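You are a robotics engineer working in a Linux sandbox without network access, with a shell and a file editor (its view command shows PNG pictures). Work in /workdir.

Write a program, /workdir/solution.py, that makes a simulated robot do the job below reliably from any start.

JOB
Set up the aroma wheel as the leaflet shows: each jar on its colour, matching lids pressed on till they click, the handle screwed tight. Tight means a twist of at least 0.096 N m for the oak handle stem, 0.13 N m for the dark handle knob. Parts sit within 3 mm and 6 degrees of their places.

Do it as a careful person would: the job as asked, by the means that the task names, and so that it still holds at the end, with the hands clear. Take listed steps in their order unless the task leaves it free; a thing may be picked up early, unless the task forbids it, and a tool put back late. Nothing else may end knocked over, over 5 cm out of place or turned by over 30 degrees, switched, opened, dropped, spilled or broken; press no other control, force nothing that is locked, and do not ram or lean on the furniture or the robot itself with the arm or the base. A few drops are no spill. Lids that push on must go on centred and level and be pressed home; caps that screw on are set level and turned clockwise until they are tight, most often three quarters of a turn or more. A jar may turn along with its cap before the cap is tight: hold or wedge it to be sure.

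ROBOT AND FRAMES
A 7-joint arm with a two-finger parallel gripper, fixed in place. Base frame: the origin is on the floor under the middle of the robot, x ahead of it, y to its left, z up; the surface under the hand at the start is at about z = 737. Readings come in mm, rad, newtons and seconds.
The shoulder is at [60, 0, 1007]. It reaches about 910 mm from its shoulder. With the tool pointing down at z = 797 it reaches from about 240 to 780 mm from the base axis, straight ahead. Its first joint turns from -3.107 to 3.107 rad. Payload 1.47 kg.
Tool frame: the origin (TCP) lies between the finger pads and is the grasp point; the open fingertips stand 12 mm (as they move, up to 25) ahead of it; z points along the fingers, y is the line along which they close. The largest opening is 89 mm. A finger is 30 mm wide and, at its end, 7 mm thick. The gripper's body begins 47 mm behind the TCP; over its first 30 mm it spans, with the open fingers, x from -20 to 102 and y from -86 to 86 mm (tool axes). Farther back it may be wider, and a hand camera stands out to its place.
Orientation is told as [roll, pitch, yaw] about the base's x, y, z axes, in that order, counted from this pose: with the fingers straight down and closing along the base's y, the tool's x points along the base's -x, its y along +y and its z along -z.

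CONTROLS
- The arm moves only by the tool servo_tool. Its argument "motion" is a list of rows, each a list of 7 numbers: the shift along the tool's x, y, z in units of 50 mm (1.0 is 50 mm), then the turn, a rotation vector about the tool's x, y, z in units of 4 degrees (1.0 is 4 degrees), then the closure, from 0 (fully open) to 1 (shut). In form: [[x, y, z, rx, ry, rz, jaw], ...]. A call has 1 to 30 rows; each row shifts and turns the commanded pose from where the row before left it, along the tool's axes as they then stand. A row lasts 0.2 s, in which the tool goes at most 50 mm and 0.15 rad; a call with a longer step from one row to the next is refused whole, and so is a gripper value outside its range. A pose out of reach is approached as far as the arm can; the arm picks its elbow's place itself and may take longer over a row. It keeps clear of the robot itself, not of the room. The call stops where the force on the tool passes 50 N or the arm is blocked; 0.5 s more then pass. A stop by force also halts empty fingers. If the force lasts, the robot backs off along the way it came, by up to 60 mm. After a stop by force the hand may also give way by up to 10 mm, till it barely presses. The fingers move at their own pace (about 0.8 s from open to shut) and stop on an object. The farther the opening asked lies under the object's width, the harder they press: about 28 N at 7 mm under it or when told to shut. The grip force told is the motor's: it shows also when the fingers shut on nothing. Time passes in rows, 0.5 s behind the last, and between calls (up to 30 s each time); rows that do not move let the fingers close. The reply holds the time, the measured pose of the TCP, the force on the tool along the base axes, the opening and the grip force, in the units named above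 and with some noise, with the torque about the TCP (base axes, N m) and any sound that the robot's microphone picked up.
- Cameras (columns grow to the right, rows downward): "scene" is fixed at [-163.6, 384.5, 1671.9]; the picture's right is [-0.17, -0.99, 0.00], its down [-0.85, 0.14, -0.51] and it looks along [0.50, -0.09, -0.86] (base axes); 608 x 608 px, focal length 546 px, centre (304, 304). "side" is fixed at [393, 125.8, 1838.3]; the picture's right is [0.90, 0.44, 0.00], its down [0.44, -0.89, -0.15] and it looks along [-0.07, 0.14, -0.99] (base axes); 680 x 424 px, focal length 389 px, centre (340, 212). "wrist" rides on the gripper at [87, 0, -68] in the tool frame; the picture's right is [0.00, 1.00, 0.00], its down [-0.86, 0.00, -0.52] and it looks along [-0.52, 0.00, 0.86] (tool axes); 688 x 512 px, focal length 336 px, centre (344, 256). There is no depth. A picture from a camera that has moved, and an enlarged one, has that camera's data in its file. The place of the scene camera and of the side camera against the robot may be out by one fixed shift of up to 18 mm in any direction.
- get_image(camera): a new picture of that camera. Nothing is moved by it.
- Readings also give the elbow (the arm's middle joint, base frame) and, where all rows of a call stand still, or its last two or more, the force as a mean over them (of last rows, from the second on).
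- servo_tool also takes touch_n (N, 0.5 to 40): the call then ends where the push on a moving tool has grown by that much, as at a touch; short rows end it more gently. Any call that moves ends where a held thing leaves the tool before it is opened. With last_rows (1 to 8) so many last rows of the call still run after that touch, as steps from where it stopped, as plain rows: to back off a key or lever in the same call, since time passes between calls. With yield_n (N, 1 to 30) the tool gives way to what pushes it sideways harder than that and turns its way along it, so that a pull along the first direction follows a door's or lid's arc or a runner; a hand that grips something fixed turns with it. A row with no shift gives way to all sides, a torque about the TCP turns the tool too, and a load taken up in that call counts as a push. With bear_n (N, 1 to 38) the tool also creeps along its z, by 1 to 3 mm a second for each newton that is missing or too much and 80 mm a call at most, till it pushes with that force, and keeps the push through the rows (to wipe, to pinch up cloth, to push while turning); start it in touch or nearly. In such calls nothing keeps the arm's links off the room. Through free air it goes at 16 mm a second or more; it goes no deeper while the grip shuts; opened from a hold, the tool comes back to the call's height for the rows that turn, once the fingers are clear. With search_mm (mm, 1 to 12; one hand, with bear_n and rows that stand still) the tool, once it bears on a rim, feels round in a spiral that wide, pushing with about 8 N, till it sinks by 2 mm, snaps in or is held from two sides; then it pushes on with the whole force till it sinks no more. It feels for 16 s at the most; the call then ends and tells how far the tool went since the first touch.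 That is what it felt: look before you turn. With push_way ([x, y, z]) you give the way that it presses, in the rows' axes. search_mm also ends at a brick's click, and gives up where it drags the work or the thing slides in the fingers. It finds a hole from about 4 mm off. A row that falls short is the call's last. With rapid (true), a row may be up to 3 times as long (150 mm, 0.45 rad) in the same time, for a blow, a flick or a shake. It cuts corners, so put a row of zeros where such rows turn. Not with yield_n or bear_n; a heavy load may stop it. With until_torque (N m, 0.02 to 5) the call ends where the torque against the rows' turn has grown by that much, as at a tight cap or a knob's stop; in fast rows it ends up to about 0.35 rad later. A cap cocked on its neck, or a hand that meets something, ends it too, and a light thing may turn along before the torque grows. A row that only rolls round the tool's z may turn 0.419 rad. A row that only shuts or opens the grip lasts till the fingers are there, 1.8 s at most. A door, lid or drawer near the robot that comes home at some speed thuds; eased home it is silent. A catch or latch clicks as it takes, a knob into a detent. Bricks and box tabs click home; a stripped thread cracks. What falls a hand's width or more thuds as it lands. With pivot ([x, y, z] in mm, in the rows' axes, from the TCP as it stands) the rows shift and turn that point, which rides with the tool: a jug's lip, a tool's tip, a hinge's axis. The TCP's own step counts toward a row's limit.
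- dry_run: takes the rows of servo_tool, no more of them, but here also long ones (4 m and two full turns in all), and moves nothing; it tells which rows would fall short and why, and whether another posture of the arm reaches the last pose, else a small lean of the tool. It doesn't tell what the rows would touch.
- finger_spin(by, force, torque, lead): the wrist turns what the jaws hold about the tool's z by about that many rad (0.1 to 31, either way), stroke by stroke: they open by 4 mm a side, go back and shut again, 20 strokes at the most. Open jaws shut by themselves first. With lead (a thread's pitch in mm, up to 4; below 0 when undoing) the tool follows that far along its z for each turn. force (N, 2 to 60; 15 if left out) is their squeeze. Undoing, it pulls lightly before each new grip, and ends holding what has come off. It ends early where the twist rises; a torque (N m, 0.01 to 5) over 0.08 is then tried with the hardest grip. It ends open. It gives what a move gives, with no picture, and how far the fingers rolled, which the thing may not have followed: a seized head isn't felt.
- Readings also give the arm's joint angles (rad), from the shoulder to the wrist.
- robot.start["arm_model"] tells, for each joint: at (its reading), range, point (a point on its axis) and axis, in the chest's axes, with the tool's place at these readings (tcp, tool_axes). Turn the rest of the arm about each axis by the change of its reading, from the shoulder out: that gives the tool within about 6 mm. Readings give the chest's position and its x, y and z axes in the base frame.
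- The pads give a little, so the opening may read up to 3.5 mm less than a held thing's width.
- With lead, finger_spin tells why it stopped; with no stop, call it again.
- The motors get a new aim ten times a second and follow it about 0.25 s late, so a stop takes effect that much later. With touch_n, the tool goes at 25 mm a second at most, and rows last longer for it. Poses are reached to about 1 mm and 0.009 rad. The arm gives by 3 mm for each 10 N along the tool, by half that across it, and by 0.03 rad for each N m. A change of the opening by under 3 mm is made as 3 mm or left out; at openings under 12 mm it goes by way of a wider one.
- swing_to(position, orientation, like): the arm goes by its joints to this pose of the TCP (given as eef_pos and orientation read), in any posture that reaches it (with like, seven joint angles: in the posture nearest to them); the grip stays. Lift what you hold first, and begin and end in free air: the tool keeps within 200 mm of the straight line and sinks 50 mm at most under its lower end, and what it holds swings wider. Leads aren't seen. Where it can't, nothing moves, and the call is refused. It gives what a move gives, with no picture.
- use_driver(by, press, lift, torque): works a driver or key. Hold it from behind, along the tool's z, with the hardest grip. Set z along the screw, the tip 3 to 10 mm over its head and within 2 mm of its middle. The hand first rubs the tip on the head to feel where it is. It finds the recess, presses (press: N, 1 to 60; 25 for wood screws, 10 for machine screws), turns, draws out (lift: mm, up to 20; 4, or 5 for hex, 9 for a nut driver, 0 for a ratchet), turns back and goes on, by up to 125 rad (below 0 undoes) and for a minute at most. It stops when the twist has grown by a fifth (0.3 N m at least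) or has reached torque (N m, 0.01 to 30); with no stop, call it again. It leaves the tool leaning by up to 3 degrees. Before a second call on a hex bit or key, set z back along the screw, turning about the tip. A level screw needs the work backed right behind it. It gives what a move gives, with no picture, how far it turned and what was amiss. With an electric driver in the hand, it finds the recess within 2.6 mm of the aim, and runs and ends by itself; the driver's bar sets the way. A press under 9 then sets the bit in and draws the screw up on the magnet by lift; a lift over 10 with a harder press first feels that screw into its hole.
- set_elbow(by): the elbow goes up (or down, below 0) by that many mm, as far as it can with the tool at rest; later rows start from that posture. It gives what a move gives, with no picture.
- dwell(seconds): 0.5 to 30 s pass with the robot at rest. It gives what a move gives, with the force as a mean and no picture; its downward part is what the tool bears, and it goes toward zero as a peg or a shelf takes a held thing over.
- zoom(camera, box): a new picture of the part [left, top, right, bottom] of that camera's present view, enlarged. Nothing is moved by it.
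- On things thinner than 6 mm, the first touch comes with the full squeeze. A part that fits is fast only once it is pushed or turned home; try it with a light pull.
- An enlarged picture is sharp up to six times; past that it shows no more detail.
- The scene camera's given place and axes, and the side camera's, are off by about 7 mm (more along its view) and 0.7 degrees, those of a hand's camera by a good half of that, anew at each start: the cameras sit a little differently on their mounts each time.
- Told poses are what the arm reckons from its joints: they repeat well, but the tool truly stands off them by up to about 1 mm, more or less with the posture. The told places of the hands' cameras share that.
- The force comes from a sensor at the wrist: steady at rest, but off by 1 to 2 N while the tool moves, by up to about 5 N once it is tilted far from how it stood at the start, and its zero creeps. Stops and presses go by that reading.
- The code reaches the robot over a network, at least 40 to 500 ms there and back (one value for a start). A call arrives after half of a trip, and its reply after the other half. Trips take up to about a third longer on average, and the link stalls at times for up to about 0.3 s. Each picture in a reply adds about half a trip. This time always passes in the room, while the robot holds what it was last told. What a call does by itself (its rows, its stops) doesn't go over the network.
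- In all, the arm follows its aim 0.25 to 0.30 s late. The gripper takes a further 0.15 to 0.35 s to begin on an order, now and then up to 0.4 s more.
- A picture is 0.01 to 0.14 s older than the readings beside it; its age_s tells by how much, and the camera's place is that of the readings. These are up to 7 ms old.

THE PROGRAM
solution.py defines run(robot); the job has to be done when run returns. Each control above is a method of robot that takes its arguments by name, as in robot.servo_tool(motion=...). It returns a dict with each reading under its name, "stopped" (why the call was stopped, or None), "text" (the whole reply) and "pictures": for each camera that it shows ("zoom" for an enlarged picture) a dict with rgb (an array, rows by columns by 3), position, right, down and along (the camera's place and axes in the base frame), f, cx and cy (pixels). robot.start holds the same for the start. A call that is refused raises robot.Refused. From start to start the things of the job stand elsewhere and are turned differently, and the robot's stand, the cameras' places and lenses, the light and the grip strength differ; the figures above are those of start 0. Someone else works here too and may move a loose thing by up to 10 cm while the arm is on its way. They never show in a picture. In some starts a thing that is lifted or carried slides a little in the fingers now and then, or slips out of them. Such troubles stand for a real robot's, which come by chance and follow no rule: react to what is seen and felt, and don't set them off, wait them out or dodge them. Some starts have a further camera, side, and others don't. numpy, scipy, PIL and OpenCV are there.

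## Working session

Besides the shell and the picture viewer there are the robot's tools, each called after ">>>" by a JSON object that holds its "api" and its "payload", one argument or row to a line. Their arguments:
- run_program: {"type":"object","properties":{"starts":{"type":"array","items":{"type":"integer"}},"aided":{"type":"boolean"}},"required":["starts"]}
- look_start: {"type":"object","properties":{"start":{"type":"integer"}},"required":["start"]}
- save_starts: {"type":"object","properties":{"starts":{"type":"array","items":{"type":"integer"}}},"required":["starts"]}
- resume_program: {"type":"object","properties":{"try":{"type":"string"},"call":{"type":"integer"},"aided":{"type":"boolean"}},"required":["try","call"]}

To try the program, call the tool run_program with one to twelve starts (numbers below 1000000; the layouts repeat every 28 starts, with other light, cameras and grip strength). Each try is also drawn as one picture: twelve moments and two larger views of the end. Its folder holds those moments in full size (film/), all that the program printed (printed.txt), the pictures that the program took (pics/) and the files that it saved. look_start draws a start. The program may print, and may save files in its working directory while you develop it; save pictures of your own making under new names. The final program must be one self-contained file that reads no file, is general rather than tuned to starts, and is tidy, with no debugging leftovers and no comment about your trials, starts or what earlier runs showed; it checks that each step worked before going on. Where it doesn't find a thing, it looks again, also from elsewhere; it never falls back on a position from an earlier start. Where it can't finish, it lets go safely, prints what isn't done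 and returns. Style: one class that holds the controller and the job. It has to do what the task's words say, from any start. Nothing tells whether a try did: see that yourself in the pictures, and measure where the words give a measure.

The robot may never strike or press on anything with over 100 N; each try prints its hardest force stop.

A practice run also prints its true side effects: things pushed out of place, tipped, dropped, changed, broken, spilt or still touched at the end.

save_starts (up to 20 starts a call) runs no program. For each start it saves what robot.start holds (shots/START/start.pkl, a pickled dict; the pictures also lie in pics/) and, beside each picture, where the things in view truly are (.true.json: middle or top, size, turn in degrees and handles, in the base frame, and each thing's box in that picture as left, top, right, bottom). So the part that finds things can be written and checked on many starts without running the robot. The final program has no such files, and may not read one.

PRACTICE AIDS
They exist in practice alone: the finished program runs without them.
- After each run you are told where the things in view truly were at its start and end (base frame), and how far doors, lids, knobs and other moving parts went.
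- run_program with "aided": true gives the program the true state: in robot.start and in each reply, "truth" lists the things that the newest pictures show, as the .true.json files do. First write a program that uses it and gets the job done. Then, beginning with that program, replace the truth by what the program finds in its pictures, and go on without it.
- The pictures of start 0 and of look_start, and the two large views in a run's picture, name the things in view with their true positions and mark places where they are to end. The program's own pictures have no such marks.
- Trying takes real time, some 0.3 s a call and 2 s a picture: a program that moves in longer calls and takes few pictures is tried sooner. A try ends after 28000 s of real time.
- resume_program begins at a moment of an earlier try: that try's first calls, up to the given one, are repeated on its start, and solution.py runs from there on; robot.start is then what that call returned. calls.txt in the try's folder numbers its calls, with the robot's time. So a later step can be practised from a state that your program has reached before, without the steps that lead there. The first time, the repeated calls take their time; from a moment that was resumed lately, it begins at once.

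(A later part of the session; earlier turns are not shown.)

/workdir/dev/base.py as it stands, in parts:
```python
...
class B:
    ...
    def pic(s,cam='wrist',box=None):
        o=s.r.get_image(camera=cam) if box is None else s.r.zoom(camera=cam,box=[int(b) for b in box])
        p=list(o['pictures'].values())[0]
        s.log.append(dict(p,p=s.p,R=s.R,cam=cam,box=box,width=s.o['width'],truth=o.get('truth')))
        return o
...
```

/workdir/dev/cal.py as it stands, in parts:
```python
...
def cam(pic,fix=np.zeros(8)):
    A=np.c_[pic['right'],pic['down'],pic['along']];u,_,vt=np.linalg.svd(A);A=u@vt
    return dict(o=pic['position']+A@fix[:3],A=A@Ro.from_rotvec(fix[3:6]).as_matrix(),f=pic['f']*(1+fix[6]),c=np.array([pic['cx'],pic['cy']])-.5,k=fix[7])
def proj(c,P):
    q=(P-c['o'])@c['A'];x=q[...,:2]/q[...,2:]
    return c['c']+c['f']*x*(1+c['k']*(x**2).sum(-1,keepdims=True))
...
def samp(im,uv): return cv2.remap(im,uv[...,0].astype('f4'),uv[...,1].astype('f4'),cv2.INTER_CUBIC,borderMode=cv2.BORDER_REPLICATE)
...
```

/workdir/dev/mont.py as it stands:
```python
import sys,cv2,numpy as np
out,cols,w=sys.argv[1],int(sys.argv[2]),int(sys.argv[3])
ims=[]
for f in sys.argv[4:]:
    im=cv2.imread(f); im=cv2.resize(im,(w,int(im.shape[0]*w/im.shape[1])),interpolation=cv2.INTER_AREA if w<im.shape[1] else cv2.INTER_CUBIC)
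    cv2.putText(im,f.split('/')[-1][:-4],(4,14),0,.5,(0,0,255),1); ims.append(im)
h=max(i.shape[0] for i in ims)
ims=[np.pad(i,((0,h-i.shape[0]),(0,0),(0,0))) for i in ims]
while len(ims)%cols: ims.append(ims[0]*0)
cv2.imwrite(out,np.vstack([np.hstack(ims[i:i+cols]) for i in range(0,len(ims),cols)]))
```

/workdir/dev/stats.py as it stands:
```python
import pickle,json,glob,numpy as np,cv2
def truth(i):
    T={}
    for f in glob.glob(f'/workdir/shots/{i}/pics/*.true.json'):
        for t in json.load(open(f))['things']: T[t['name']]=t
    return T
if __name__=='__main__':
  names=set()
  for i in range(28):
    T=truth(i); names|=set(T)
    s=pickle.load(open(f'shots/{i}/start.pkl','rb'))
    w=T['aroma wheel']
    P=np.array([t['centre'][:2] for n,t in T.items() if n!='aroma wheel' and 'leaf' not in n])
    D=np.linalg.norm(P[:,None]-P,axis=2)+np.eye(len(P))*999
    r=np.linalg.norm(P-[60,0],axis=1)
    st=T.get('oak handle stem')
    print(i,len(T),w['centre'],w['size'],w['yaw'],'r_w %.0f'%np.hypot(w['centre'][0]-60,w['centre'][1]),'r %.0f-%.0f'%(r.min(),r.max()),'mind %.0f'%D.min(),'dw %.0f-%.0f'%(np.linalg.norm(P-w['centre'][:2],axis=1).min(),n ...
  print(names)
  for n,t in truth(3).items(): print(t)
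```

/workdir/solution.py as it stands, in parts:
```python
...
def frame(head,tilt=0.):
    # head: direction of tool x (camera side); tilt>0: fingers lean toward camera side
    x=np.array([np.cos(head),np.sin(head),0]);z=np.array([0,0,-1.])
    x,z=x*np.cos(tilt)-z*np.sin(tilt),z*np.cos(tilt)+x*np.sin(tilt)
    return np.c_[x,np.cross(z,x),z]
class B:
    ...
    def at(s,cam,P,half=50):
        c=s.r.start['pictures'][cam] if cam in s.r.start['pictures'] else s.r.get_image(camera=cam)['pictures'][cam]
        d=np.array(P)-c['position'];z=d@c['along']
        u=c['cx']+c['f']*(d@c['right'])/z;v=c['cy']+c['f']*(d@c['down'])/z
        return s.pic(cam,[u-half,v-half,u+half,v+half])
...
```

```bash
cd /workdir; cat > dev/prof.py <<'E'
import sys;sys.path.insert(0,'dev')
from cal import *
L=pickle.load(open('runs/005_start5/log.pkl','rb'));fix=np.array([-0.9636, 5.4412, -5.3374, 0.01, 0.0015, -0.0008,0,0])
def rect(pic,c,O,ex,ez,x0,x1,z0,z1,step,W=520):
    s=W/(x1-x0);X,Z=np.meshgrid(x0+np.arange(W)/s,z1-np.arange(int((z1-z0)*s))/s)
    im=samp(pic['rgb'],proj(c,np.array(O)+X[...,None]*ex+Z[...,None]*ez))[...,::-1]
    im=(255*(im/255.)**.65).astype('u1').copy();g=im.copy()
    for x in np.arange(np.ceil(x0/step)*step,x1,step):
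        u=int(round((x-x0)*s));cv2.line(g,(u,0),(u,999),(255,255,0),1);cv2.putText(im,'%d'%x,(u+1,10),0,.33,(0,0,0),1);cv2.putText(g,'%d'%x,(u+1,10),0,.33,(0,0,0),1)
    for z in np.arange(np.ceil(z0/step)*step,z1,step):
        v=int(round((z1-z)*s));cv2.line(g,(0,v),(999,v),(255,255,0),1);cv2.putText(im,'%d'%z,(0,v-1),0,.33,(0,0,0),1);cv2.putText(g,'%d'%z,(0,v-1),0,.33,(0,0,0),1)
    return cv2.addWeighted(im,.7,g,.3,0)
out=[];Z=740.7
for p,O,r in zip(L,[[400.57,468.12,Z],[584,126.7,Z],[437.3,215.2,Z],[393.3,265.2,Z],[60.3,549.2,Z]],[(-15,95,-30,80,5),(-27,27,-10,44,5),(-27,27,-20,34,5),(-27,27,-15,39,5),(-35,35,-10,60,5)]):
    c=cam(p,fix);d=np.array(O)-c['o'];ex=np.cross(d,[0,0,1]);ex/=np.linalg.norm(ex)
    if not out: a=1.276-np.radians(180);ex=np.array([np.cos(a),np.sin(a),0])
    out.append(rect(p,c,O,ex,np.array([0,0,1.]),*r)[:519])
ex=np.array([87.2,-42.5,0]);ex/=np.linalg.norm(ex)
out.append(rect(L[5],cam(L[5],fix),[93.2,784.2,Z+14],ex,np.cross([0,0,1],ex),-10,110,-60,60,5)[:519])
cv2.imwrite('dev/m.png',np.vstack([np.hstack(out[:3]),np.hstack(out[3:])]))
out=[rect(p,cam(p),p['p'],p['R'][:,i],-p['R'][:,2],-120,120,-40,210,10,760) for i,p in enumerate(L[-2:])]
cv2.imwrite('dev/m2.png',np.hstack(out))
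E
python3 dev/prof.py
```

```text
(no output)
```

View /workdir/dev/m.png

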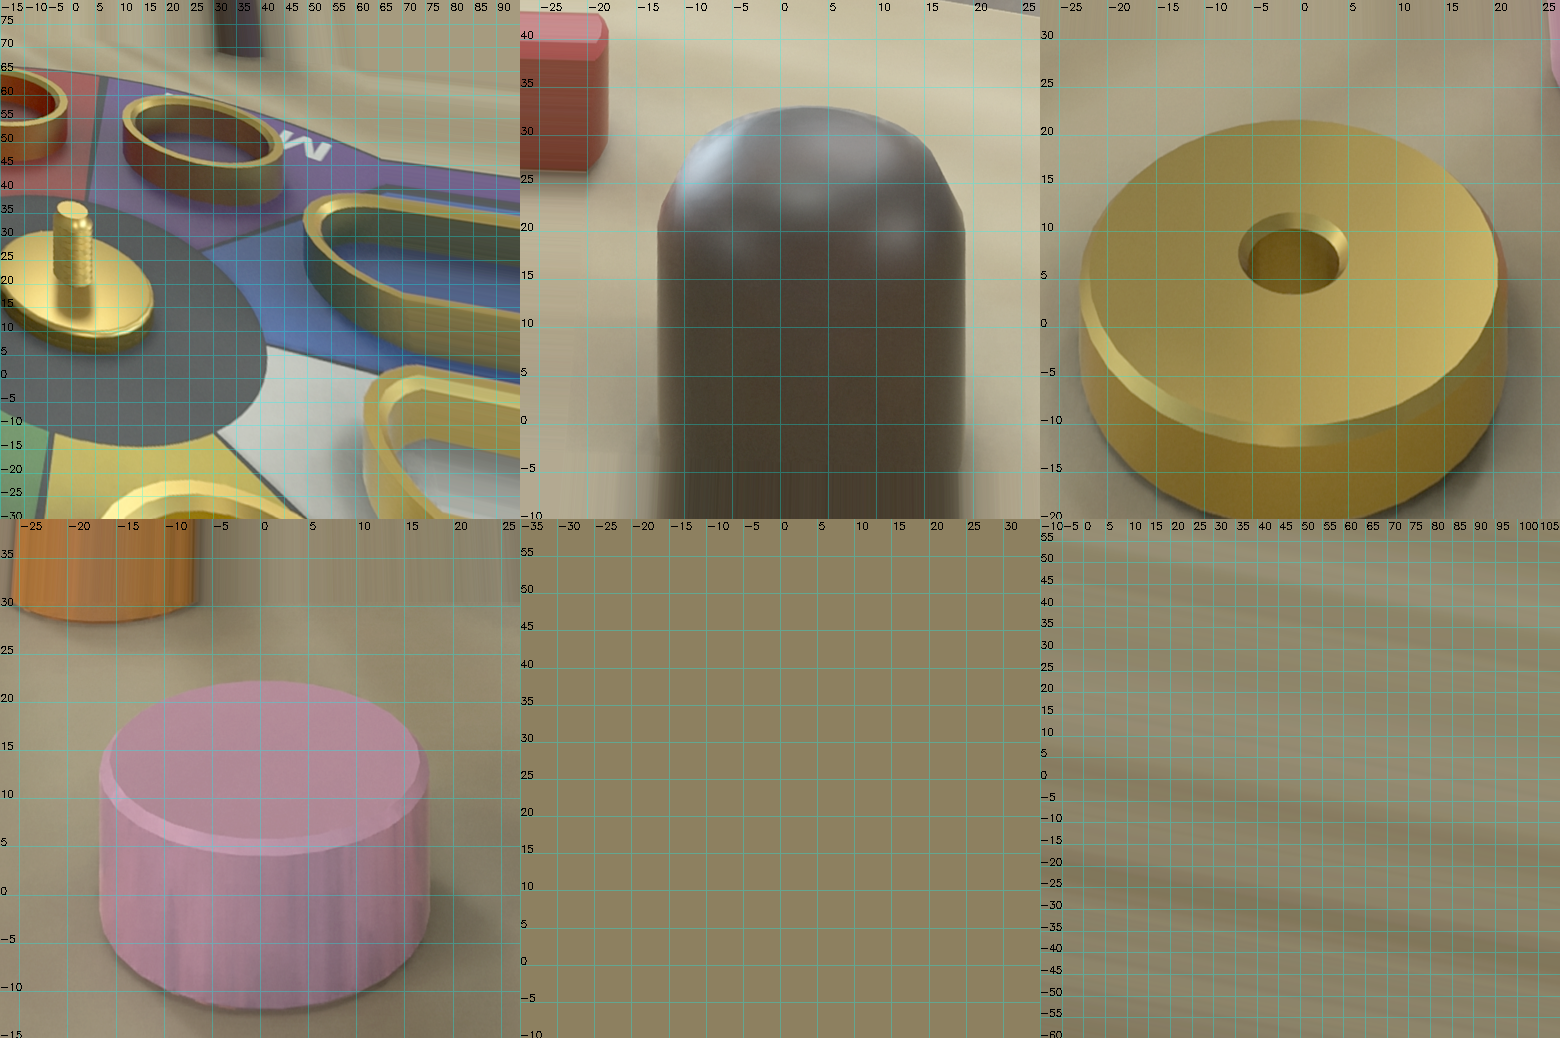

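View /workdir/dev/m2.png

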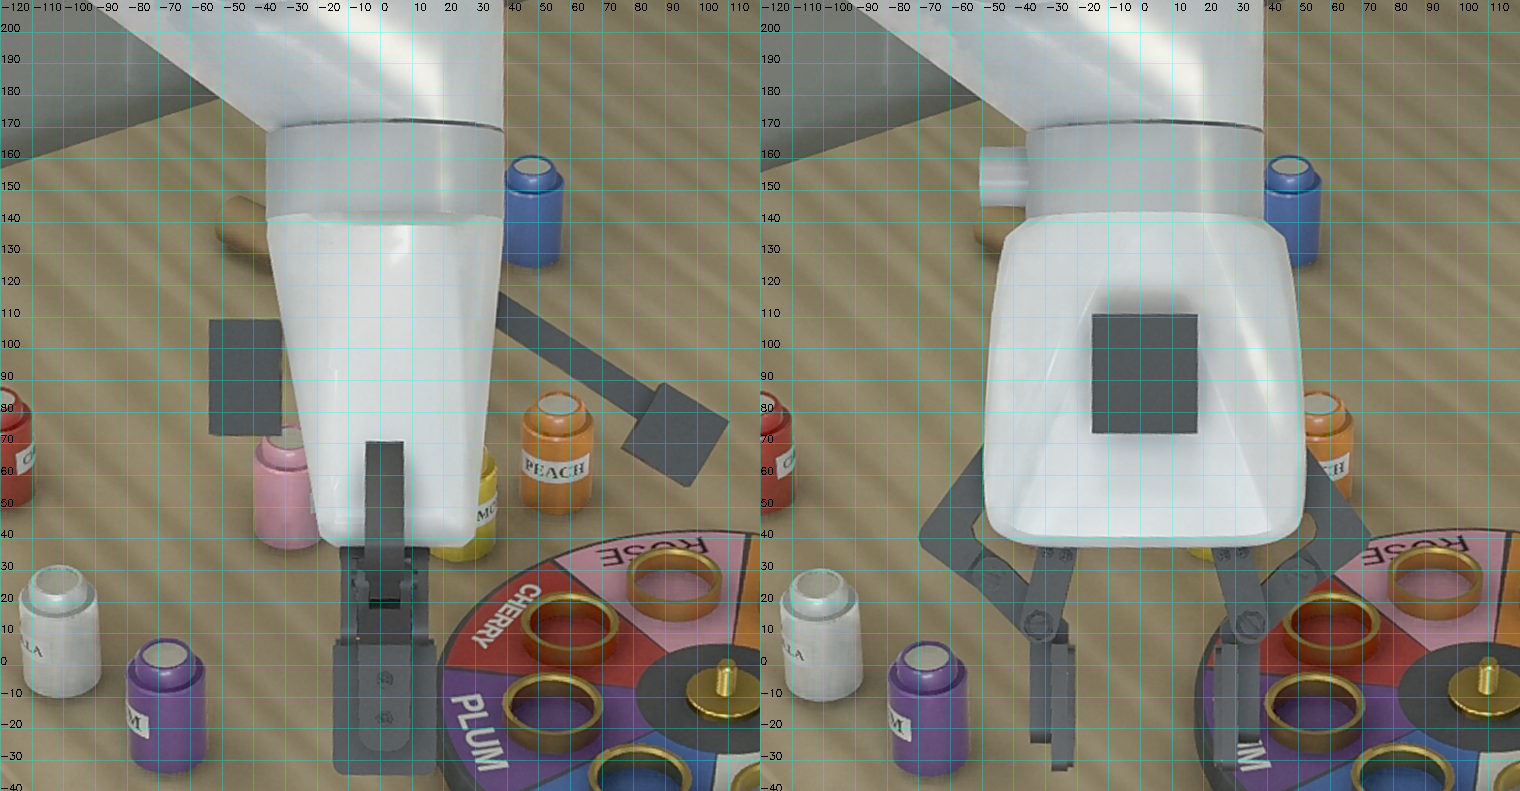

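```bash
cd /workdir; sed -n '1,12p' dev/prof.py > dev/prof2.py; cat >> dev/prof2.py <<'E'
L4=pickle.load(open('runs/004_start5/log.pkl','rb'));Z=740.7;out=[];up=np.array([0,0,1.])
ex=np.array([87.2,-42.5,0]);ex/=np.linalg.norm(ex)
out.append(rect(L4[-2],cam(L4[-2],fix),[93.2,784.2,Z+14],ex,np.cross([0,0,1],ex),-10,110,-60,60,5)[:519])
a=1.276-np.radians(22.5);ex=np.array([np.cos(a),np.sin(a),0])
for i in (1,3): out.append(rect(L4[i],cam(L4[i],fix),[400.57,468.12,758.9+12],ex,np.cross([0,0,1],ex),30,100,-35,35,5)[:519])
p=L[-1];c=cam(p);O=np.array([188,397,Z-9]);d=O-c['o'];ex=np.cross(d,[0,0,1]);ex/=np.linalg.norm(ex)
out.append(rect(p,c,O,ex,up,-45,45,-25,65,5)[:519]);print(d/np.linalg.norm(d))
p=L4[-1];c=cam(p,fix);O=np.array([188,397,Z]);d=O-c['o'];ex=np.cross(d,[0,0,1]);ex/=np.linalg.norm(ex)
out.append(rect(p,c,O,ex,up,-45,45,-25,65,5)[:519]);print(d/np.linalg.norm(d))
s=pickle.load(open('shots/5/start.pkl','rb'))['pictures']
out.append(rect(s['side'],cam(s['side']),[0,0,Z],np.array([1.,0,0]),np.array([0,1.,0]),-300,1300,-400,1200,100)[:519])
cv2.imwrite('dev/m.png',np.vstack([np.hstack(out[:3]),np.hstack(out[3:])]))
s=pickle.load(open('shots/22/start.pkl','rb'))['pictures']
E
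python3 dev/prof2.py; python3 dev/mont.py dev/m2.jpg 2 680 shots/1/pics/000_side.png shots/1/pics/000_scene.png
```

```text
[-0.25834721  0.72622884 -0.63706231]
[ 0.01818641 -0.73113172 -0.68199389]
```

View /workdir/dev/m.png

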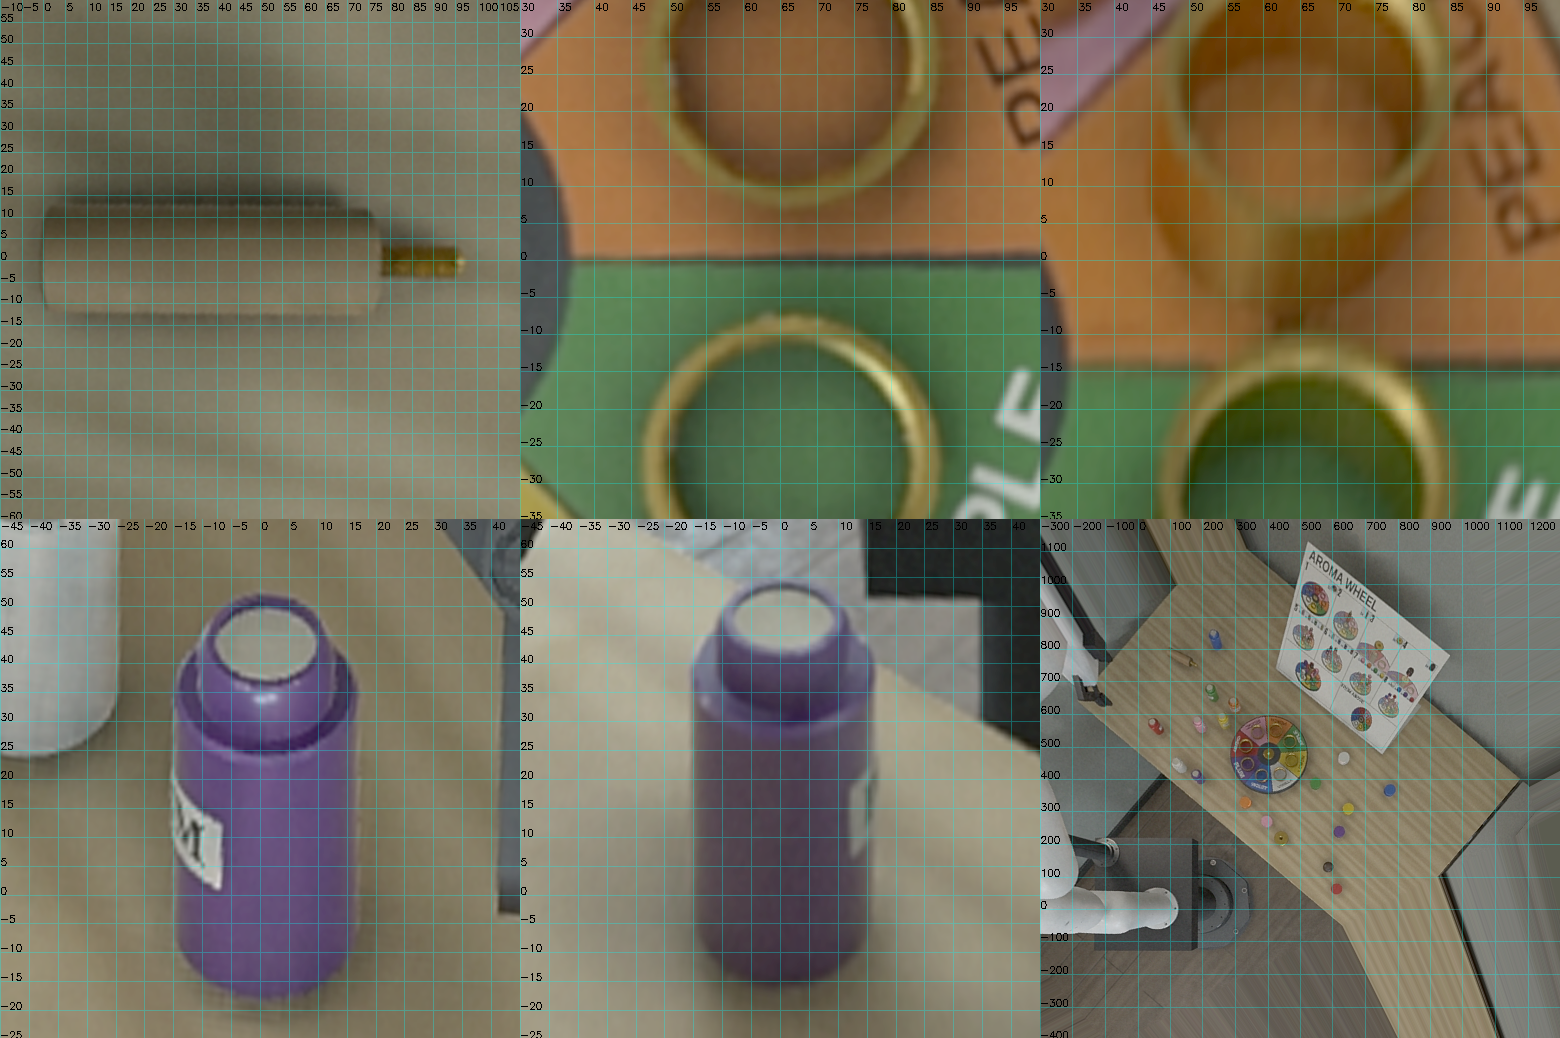

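View /workdir/dev/m2.jpg

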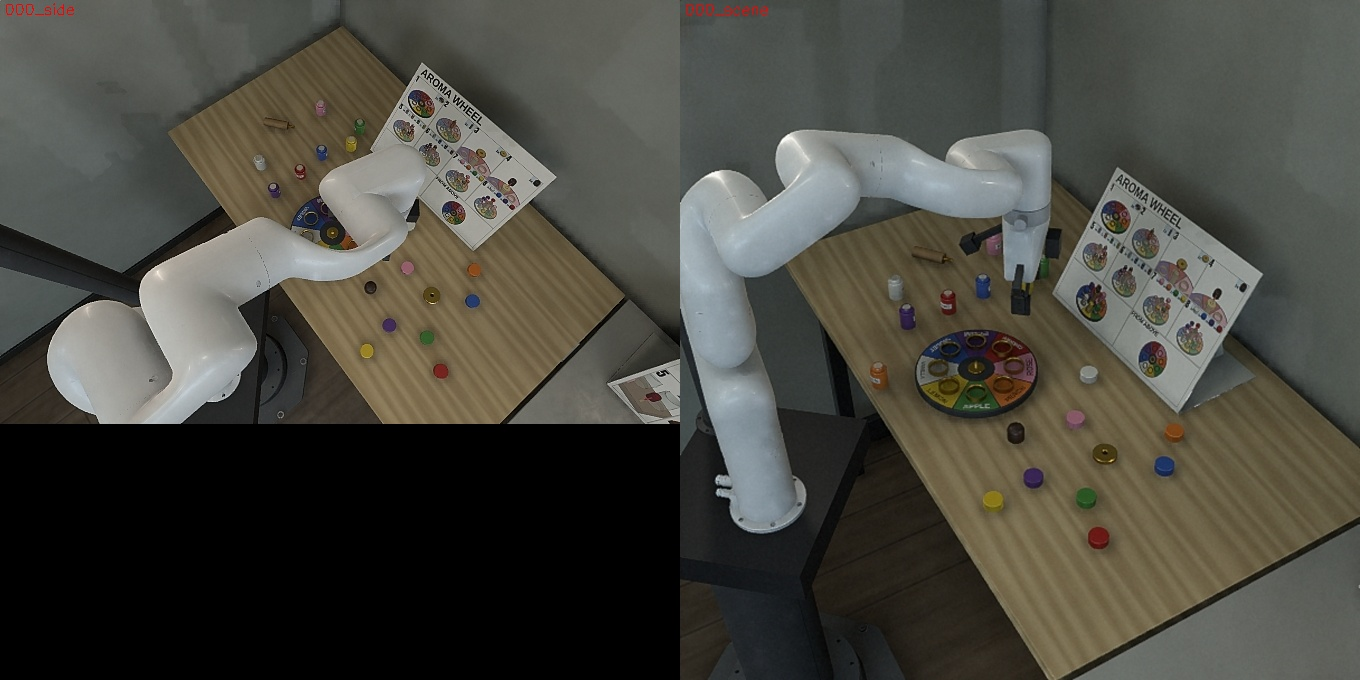

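```bash
cd /workdir
cat > dev/p0_head.py <<'E'
"""Sets up the aroma wheel in the leaflet's order: stem, collar, knob, the jars, the lids.

Lengths are in mm, angles in rad, forces in N and torques in N m, in the robot's base frame.
"""
from types import SimpleNamespace

import cv2
import numpy as np
from scipy.optimize import least_squares
from scipy.spatial.transform import Rotation

UP = np.array([0.0, 0.0, 1.0])

# The robot.
SHOULDER = np.array([60.0, 0.0, 1007.0])
NOMINAL_TABLE = 737.0
FULL_OPENING = 88.7
ROLL_LIMIT = 2.85
CAMERA_PLACE = np.array([87.0, 0.0, -68.5])
CAMERA_AXIS = np.array([-0.517, 0.0, 0.856])

# The wheel. SECTORS runs anticlockwise from the wheel's zero direction.
SECTORS = ("orange", "pink", "red", "purple", "blue", "white", "yellow", "green")
LEAFLET_ORDER = ("pink", "orange", "green", "yellow", "white", "blue", "purple", "red")
WHEEL_RADIUS, WHEEL_HEIGHT = 118.0, 18.0
PRINT_INNER, PRINT_OUTER = 35.8, 114.3
SEAT_CIRCLE, SEAT_HEIGHT = 72.0, 12.0
BOSS_TOP, STUD_TOP = 21.0, 37.0
PAINT = {"orange": (190, 105, 40), "pink": (200, 125, 155), "red": (160, 35, 35), "purple": (85, 45, 125),
         "blue": (45, 85, 175), "white": (190, 190, 185), "yellow": (195, 165, 40), "green": (60, 135, 55)}


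def wrap(angle):
    return (angle + np.pi) % (2 * np.pi) - np.pi


def unit(vector):
    return vector / np.maximum(np.linalg.norm(vector, axis=-1, keepdims=True), 1e-9)


def level(angle):
    """The horizontal unit vector(s) at that angle from the base's x."""
    return np.stack([np.cos(angle), np.sin(angle), np.zeros_like(angle, dtype=float)], axis=-1)


def bearing(vector):
    return np.arctan2(vector[1], vector[0])


def span(vector):
    """Horizontal length."""
    return np.linalg.norm(np.asarray(vector)[..., :2], axis=-1)


def turn(rotation_vector):
    return Rotation.from_rotvec(rotation_vector).as_matrix()


def turn_between(first, second):
    """The rotation vector that takes one unit vector to another by the shortest way."""
    axis = np.cross(first, second)
    return unit(axis) * np.arctan2(np.linalg.norm(axis), first @ second)


def hand_axes(heading, lean=0.0):
    """Tool axes with the camera on the side `heading` and the fingers pointing toward that side by `lean`."""
    x = level(heading) * np.cos(lean) + UP * np.sin(lean)
    z = level(heading) * np.sin(lean) - UP * np.cos(lean)
    return np.column_stack([x, np.cross(z, x), z])


def tip_ahead(opening):
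    """How far the fingertips, which swing on 55 mm links, stand ahead of the TCP."""
    return np.sqrt(55.0 ** 2 - (35.5 - (FULL_OPENING - opening) / 2) ** 2) - 30.0


def hand_boxes(opening):
    """The hand as boxes (low corner, high corner) in the tool frame: finger parts first."""
    half, tip = opening / 2, tip_ahead(opening)
    finger = [((-16, half, tip - 40), (16, half + 7, tip)),
              ((-8, half + 7, tip - 40), (8, half + 14, tip - 8)),
              ((-15, half, -47), (15, half + 18, tip - 39)),
              ((-7, half + 18, -78), (7, 57 + opening / 3, tip - 53))]
    mirrored = [((low[0], -high[1], low[2]), (high[0], -low[1], high[2])) for low, high in finger]
    body = [((-27, -51, -85), (29, 51, -47)), ((-39, -51, -190), (39, 51, -85)),
            ((-57, -17, -120), (-30, 17, -81)), ((73, -16, -100), (108, 16, -64))]
    return np.array(finger + mirrored + body, dtype=float)


class AromaWheelJob:
    """The controller and the job."""

    def __init__(self, robot):
        self.robot = robot
        self.read(robot.start)
        self.closure = 0.0
        self.camera_error = np.zeros(6)
        self.table = NOMINAL_TABLE
        self.hub = None
        self.wheel_yaw = 0.0

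E
cat > dev/p1_motion.py <<'E'
    # ------------------------------------------------------------------ moving

    def read(self, reply):
        self.reply = reply
        self.position = np.array(reply["eef_pos"], dtype=float)
        self.axes = Rotation.from_euler("xyz", reply["orientation"]).as_matrix() @ np.diag([-1.0, 1.0, -1.0])
        self.opening = reply["width"]
        self.force = np.array(reply["contact_force"], dtype=float)
        return reply

    def follow(self, poses, **options):
        """Sends the tool through the poses, one row each. Tells why it was stopped, if it was."""
        for first in range(0, len(poses), 30):
            position, axes, rows = self.position, self.axes, []
            for next_position, next_axes in poses[first:first + 30]:
                shift = axes.T @ (next_position - position) / 50
                spin = Rotation.from_matrix(axes.T @ next_axes).as_rotvec(degrees=True) / 4
                rows.append(np.r_[shift, spin, self.closure].tolist())
                position, axes = next_position, next_axes
            if self.read(self.robot.servo_tool(motion=rows, **options))["stopped"]:
                break
        return self.reply["stopped"]

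    def line(self, start, end, step=30.0):
        """Poses along the straight line between two poses."""
        spin = Rotation.from_matrix(end[1] @ start[1].T).as_rotvec()
        count = int(max(np.linalg.norm(end[0] - start[0]) / step, np.linalg.norm(spin) / 0.12)) + 1
        return [(start[0] + (end[0] - start[0]) * s, turn(spin * s) @ start[1])
                for s in np.arange(1, count + 1) / count]

    def move(self, position, axes, step=30.0, **options):
        return self.follow(self.line((self.position, self.axes), (position, axes), step), **options)

    @staticmethod
    def to_polar(position, axes):
        """A pose as bearing, radius and height about the first joint, the tool's lean (2) and the wrist's roll."""
        angle = bearing(position - SHOULDER)
        local = turn(-UP * angle) @ axes
        lean = turn_between(-UP, local[:, 2])
        roll = bearing(turn(-lean) @ local[:, 0])
        return np.array([angle, span(position - SHOULDER), position[2], lean[0], lean[1], roll])

    @staticmethod
    def from_polar(polar):
        angle, radius, height, lean_x, lean_y, roll = polar
        position = np.r_[SHOULDER[:2], height] + level(angle) * radius
        return position, turn(UP * angle) @ turn([lean_x, lean_y, 0.0]) @ hand_axes(roll)

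    def arc(self, start, end):
        """Poses round the robot's base between two poses; the wrist never rolls through its stop."""
        first, last = self.to_polar(*start), self.to_polar(*end)
        wrist = -self.reply["joint angles"][6]
        first[5] = wrist + wrap(first[5] - wrist)
        change = last - first
        length = np.linalg.norm([change[0] * max(first[1], last[1]), change[1], change[2]])
        leaning = max(np.linalg.norm(first[3:5]), np.linalg.norm(last[3:5]))
        spin = np.hypot(change[0] + change[5], np.linalg.norm(change[3:5])) + abs(change[0]) * leaning
        count = int(max(length / 40, spin / 0.115)) + 1
        return [self.from_polar(first + change * s) for s in np.arange(1, count + 1) / count]

    def travel(self, position, axes, height):
        """Goes up to `height`, across and down to the pose."""
        start = (self.position + UP * max(0.0, height - self.position[2]), self.axes)
        end = (position + UP * max(0.0, height - position[2]), axes)
        poses = self.line((self.position, self.axes), start) + self.arc(start, end) + self.line(end, (position, axes))
        self.follow(poses)

    def grip(self, opening):
        self.closure = float(np.clip(1 - opening / FULL_OPENING, 0, 1))
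        self.follow([(self.position, self.axes)])

E
cat > dev/p2_vision.py <<'E'
    # ------------------------------------------------------------------ pictures

    def mount(self, view, error):
        """Sets the view's place and axes from the told ones and the camera's error on its mount."""
        view.origin = view.told_origin + view.told_axes @ error[:3]
        view.axes = view.told_axes @ turn(error[3:])
        return view

    def make_view(self, picture, on_hand):
        left, _, right = np.linalg.svd(np.column_stack([picture["right"], picture["down"], picture["along"]]))
        rgb = cv2.GaussianBlur(np.asarray(picture["rgb"], dtype=np.float32), (0, 0), 0.7)
        view = SimpleNamespace(rgb=rgb, f=picture["f"], centre=np.array([picture["cx"], picture["cy"]]) - 0.5,
                               told_origin=np.array(picture["position"], dtype=float), told_axes=left @ right,
                               clear=np.ones(rgb.shape[:2], np.uint8))
        self.mount(view, self.camera_error if on_hand else np.zeros(6))
        if on_hand:
            for box in hand_boxes(self.opening)[:9]:
                corners = np.stack(np.meshgrid(*(box + [[-1], [1]]).T), axis=-1).reshape(-1, 3)
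                self.fill(view.clear, self.project(view, self.position + corners @ self.axes.T), 0)
        return view

    def shoot(self, camera="wrist"):
        return self.make_view(self.robot.get_image(camera=camera)["pictures"][camera], camera == "wrist")

    @staticmethod
    def project(view, points):
        local = (points - view.origin) @ view.axes
        return view.centre + view.f * local[..., :2] / np.maximum(local[..., 2:], 1.0)

    @staticmethod
    def cast(view, pixels, height):
        """Where the pixels' rays meet the level plane at that height."""
        flat = (np.asarray(pixels) - view.centre) / view.f
        rays = np.concatenate([flat, np.ones_like(flat[..., :1])], axis=-1) @ view.axes.T
        return view.origin + rays * (height - view.origin[2]) / np.minimum(rays[..., 2:], -1e-3)

    @staticmethod
    def sample(image, pixels):
        """The image's values at a 2-D array of pixels; zero outside it."""
        return cv2.remap(image, np.clip(pixels, -9, 9999).astype(np.float32), None, cv2.INTER_LINEAR)

    @staticmethod
    def fill(mask, pixels, value):
        hull = cv2.convexHull(np.round(np.clip(pixels.reshape(-1, 2), -3000, 3000) * 8).astype(np.int32))
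        cv2.fillConvexPoly(mask, hull, value, shift=3)

    @staticmethod
    def chroma(rgb):
        """Two opponent colours (red-green, yellow-blue) that do not depend on brightness."""
        red, green, blue = np.moveaxis(np.asarray(rgb, dtype=np.float32), -1, 0)
        total = red + green + blue + 12
        return np.stack([(red - green) / total, (red + green - 2 * blue) / total / np.float32(3 ** 0.5)], axis=-1)

    @staticmethod
    def grid(centre, reach, cell):
        """A level square of points round the centre."""
        steps = np.arange(-reach, reach + cell / 2, cell)
        x, y = np.meshgrid(steps, steps)
        return centre + np.stack([x, y, np.zeros_like(x)], axis=-1)

    def view_pose(self, target, heading, lean, distance):
        axes = hand_axes(heading, lean)
        return target - axes @ (CAMERA_PLACE + CAMERA_AXIS * distance), axes

    # ------------------------------------------------------------------ the wheel

    def spot_wheel(self, views, centre, reach, cell):
        """Matches the wheel's colours against the views seen from above: (score, middle, yaw)."""
        points = self.grid(np.r_[centre[:2], self.table + WHEEL_HEIGHT], reach, cell)
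        maps = []
        for view in views:
            pixels = self.project(view, points)
            maps.append(self.sample(self.chroma(view.rgb) * view.clear[..., None], pixels))
        patch = self.grid(np.zeros(3), cell * (PRINT_OUTER // cell), cell)
        printed = (span(patch) > PRINT_INNER) & (span(patch) < PRINT_OUTER)
        colours = self.chroma([PAINT[name] for name in SECTORS])
        colours -= colours.mean(axis=0)
        best = (-1.0, None, None)
        for yaw in np.radians(np.arange(0, 360, 5)):
            sector = ((np.arctan2(patch[..., 1], patch[..., 0]) - yaw) // (np.pi / 4)).astype(int) % 8
            template = (colours[sector] * printed[..., None]).astype(np.float32)
            score = cv2.matchTemplate(sum(maps), template, cv2.TM_CCORR) / (template ** 2).sum()
            row, column = np.add(np.unravel_index(score.argmax(), score.shape), len(patch) // 2)
            if score.max() > best[0]:
                best = (score.max(), points[row, column], yaw)
        return best

    @staticmethod
    def wheel_print(pose):
        """Points on the borders of the coloured sectors, with directions from the black into the colour."""
        borders = pose[3] + np.radians(np.arange(0, 360, 45))
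        inner = level((borders[:, None] + np.radians(np.arange(4.5, 41, 6))).ravel())
        outer = level((borders[:, None] + np.radians(np.arange(2.5, 43, 2.5))).ravel())
        points, normals = [inner * PRINT_INNER, outer * PRINT_OUTER], [inner, -outer]
        for radius in np.arange(40, 113, 6):
            for side in (1, -1):
                normals.append(level(borders + side * np.pi / 2))
                points.append(level(borders) * radius + normals[-1] * (0.4 + 0.008 * radius))
        return np.vstack(points) + pose[:3], np.vstack(normals)

    def image_normals(self, view, points, tangents, outward):
        pixels = self.project(view, points)
        normals = unit((self.project(view, points + tangents * 0.1) - pixels)[:, ::-1] * [1, -1])
        sense = np.sign(((self.project(view, points + outward * 0.1) - pixels) * normals).sum(axis=1))
        return pixels, normals * sense[:, None]

    @staticmethod
    def peaks(strength, offsets):
        """For each row of strengths: the offset of its peak, its height, and whether it is a true peak."""
        index = strength[:, 1:-1].argmax(axis=1) + 1
        before, peak, after = (strength[np.arange(len(index)), index + shift] for shift in (-1, 0, 1))
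        between = 0.5 * (before - after) / np.minimum(before - 2 * peak + after, -1e-6)
        return offsets[index] + between * (offsets[1] - offsets[0]), peak, (peak >= before) & (peak >= after)

    def wheel_edges(self, view, pose, reach):
        """Looks for the printed edges within `reach` pixels of where they should be."""
        points, outward = self.wheel_print(pose)
        pixels, normals = self.image_normals(view, points, np.cross(outward, UP), outward)
        offsets = np.arange(-reach, reach + 0.01, 0.25)
        probes = pixels[:, None] + normals[:, None] * offsets[:, None]
        value = self.sample(view.rgb, probes).max(axis=2)
        shift, height, found = self.peaks(value[:, 4:] - value[:, :-4], offsets[2:-2])
        found &= (height > 3) & self.sample(view.clear, probes).all(axis=1)
        return (pixels + normals * shift[:, None])[found], normals[found], found

    def wheel_misfit(self, view, pose, edges):
        pixels, normals, found = edges
        return ((self.project(view, self.wheel_print(pose)[0][found]) - pixels) * normals).sum(axis=1)

    def fit_wheel(self, view, pose, reaches, height_known=True):
        """Fits the wheel's (x, y, z, yaw) to one view. Gives the pose and how many edge points agree with it."""
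        guess, freedom = pose, np.array([50, 50, 0.01 if height_known else 50, 1])
        for reach in reaches:
            edges = self.wheel_edges(view, pose, reach)
            pose = least_squares(lambda x: np.r_[self.wheel_misfit(view, x, edges), (x - guess) / freedom], pose,
                                 loss="soft_l1", f_scale=reach / 10, x_scale=freedom).x
        return pose, int((np.abs(self.wheel_misfit(view, pose, edges)) < 0.7).sum())

    def find_wheel(self):
        """Finds the wheel roughly in the first pictures, else by looking round with the hand camera."""
        views = [self.make_view(picture, name == "wrist") for name, picture in self.robot.start["pictures"].items()]
        ahead = bearing(self.position - SHOULDER)
        for angle in ahead + np.array([0.0, 0.5, -0.5, 1.0, -1.0]):
            score, middle, _ = self.spot_wheel(views, SHOULDER, 900, 6.0)
            if score > 0.3:
                view = self.look_at(middle, bearing(middle - SHOULDER) + 1.5, 0.3, 330)
                score, middle, yaw = self.spot_wheel([view], middle, 300, 3.0)
                if score > 0.4:
                    self.hub, self.wheel_yaw = middle - UP * WHEEL_HEIGHT, yaw
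                    return
            views = [self.look_over(angle), self.shoot("scene")]
        raise RuntimeError("the wheel was not found")

    def calibrate(self):
        """Sees the wheel from several sides to fit the camera's error, the wheel's pose and the table's height."""
        views, edges = [], []
        outward = bearing(self.hub - SHOULDER)
        for side, lean, distance in ((1.6, 0.0, 230), (0.8, 0.5, 240), (0.0, 0.0, 230), (-1.6, 0.0, 230)):
            view = self.look_at(self.hub + UP * WHEEL_HEIGHT, outward + side, lean, distance)
            _, middle, yaw = self.spot_wheel([view], self.hub, 260, 2.0)
            pose, _ = self.fit_wheel(view, np.r_[middle, yaw], (12, 8, 5, 3), height_known=False)
            views.append(view)
            edges.append(self.wheel_edges(view, pose, 3))
        guess = state = np.r_[pose, np.zeros(6)]
        freedom = np.array([50, 50, 50, 1, 5, 5, 5, 0.02, 0.02, 0.02])

        def misfits(x):
            return [self.wheel_misfit(self.mount(view, x[4:]), x[:4], seen) for view, seen in zip(views, edges)]

        for _ in range(3):
            state = least_squares(lambda x: np.concatenate(misfits(x) + [(x - guess) / freedom]), state,
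                                  loss="soft_l1", f_scale=0.3, x_scale=freedom).x
            edges = [self.wheel_edges(self.mount(view, state[4:]), state[:4], 2.5) for view in views]
        self.camera_error, self.wheel_yaw = state[4:], state[3]
        self.hub = state[:3] - UP * WHEEL_HEIGHT
        self.table = self.hub[2]
        return [(len(m), round(float(np.median(np.abs(m))), 2)) for m in misfits(state)]

    def look_at(self, target, heading, lean, distance):
        self.travel(*self.view_pose(target, heading, lean, distance), self.table + 130)
        self.follow([(self.position, self.axes)])
        return self.shoot()

    def look_over(self, angle):
        """A wide view of the table at that bearing from the robot."""
        return self.look_at(np.r_[SHOULDER[:2], self.table] + level(angle) * 470, angle, 0.4, 430)

E
cat > dev/t1.py <<'E'

import pickle,time
def run(robot):
    j=AromaWheelJob(robot);t=time.time();log=[]
    mv=j.make_view
    def make_view(p,h):
        v=mv(p,h);log.append(dict(pic=p,hand=h,p=j.position,R=j.axes,w=j.opening));return v
    j.make_view=make_view
    j.find_wheel();q=j.calibrate()
    print(np.round(j.hub,1),round(np.degrees(j.wheel_yaw),1),np.round(j.camera_error,3),q)
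    a=bearing(j.hub-SHOULDER)
    for d in (-.8,-.4,0,.4,.8): j.look_over(a+d)
    f=open('test.txt','w')
    for h in (0,2,-1):
        P,R=j.hub+UP*120+level(a+h)*72,hand_axes(a+h)
        j.travel(P,R,j.table+150)
        for k in range(4):
            print(np.round(j.position-P,1),np.round(Rotation.from_matrix(j.axes@R.T).as_rotvec(),3),j.reply['joint angles'],file=f)
            if k==0: j.follow([(j.position,j.axes)])
            else: j.move(P,R)
        for st,kw in((3,{}),(3,dict(touch_n=4))):
            P=P-UP*25;j.move(P,R,st,**kw);print('down',np.round(j.position-P,1),np.round(Rotation.from_matrix(j.axes@R.T).as_rotvec(),3),j.reply['stopped'],file=f)
    f.close()
    pickle.dump(dict(log=log,err=j.camera_error,hub=j.hub,yaw=j.wheel_yaw),open('log.pkl','wb'));print(round(time.time()-t))
E
cat dev/p0_head.py dev/p1_motion.py dev/p2_vision.py dev/t1.py > solution.py
cat > /tmp/a.py <<'E'
import sys,pickle,time;sys.path[:0]=['.','dev']
from solution import *
from stats import truth
for i in range(28):
    r=SimpleNamespace(start=pickle.load(open(f'shots/{i}/start.pkl','rb')));j=AromaWheelJob(r)
    V=[j.make_view(p,n=='wrist') for n,p in r.start['pictures'].items() if n!='side']
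    t=time.time();s,m,y=j.spot_wheel(V,SHOULDER,900,6.);w=truth(i)['aroma wheel']
    print(i,'%.2f'%s,np.round(m-w['centre'])[:2],round(np.degrees(wrap(y-np.radians(w['yaw'])))),end=' | ')
print(time.time()-t)
E
python3 /tmp/a.py
```

```text
0 1.12 [1. 1.] 0 | 1 0.96 [-5.  6.] 0 | 2 1.05 [7. 1.] -2 | 3 1.00 [-5. -2.] 1 | 4 1.11 [8. 7.] -1 | 5 1.05 [ 2. -6.] -1 | 6 1.15 [ 3. -4.] 0 | 7 1.19 [-2.  4.] -1 | 8 1.07 [-12.  -8.] 0 | 9 1.11 [-11.   4.] -1 | 10 0.86 [ 2. -9.] -2 | 11 0.99 [-14.  -5.] 2 | 12 1.05 [5. 2.] -1 | 13 1.15 [ 7. -1.] 2 | 14 0.92 [ 9. 13.] -5 | 15 0.77 [ 0. 35.] 2 | 16 1.13 [7. 5.] 3 | 17 1.13 [-4. -9.] 1 | 18 1.04 [-3.  7.] -1 | 19 1.04 [ 11. -18.] 2 | 20 1.05 [8. 4.] -2 | 21 1.11 [-9.  3.] -2 | 22 0.85 [ 9. 11.] -3 | 23 1.16 [ 1. -4.] 2 | 24 1.08 [-5.  4.] 0 | 25 0.57 [22. 16.] 1 | 26 0.54 [-4.  0.] 3 | 27 0.99 [-5.  0.] 2 | 0.5627856254577637
```

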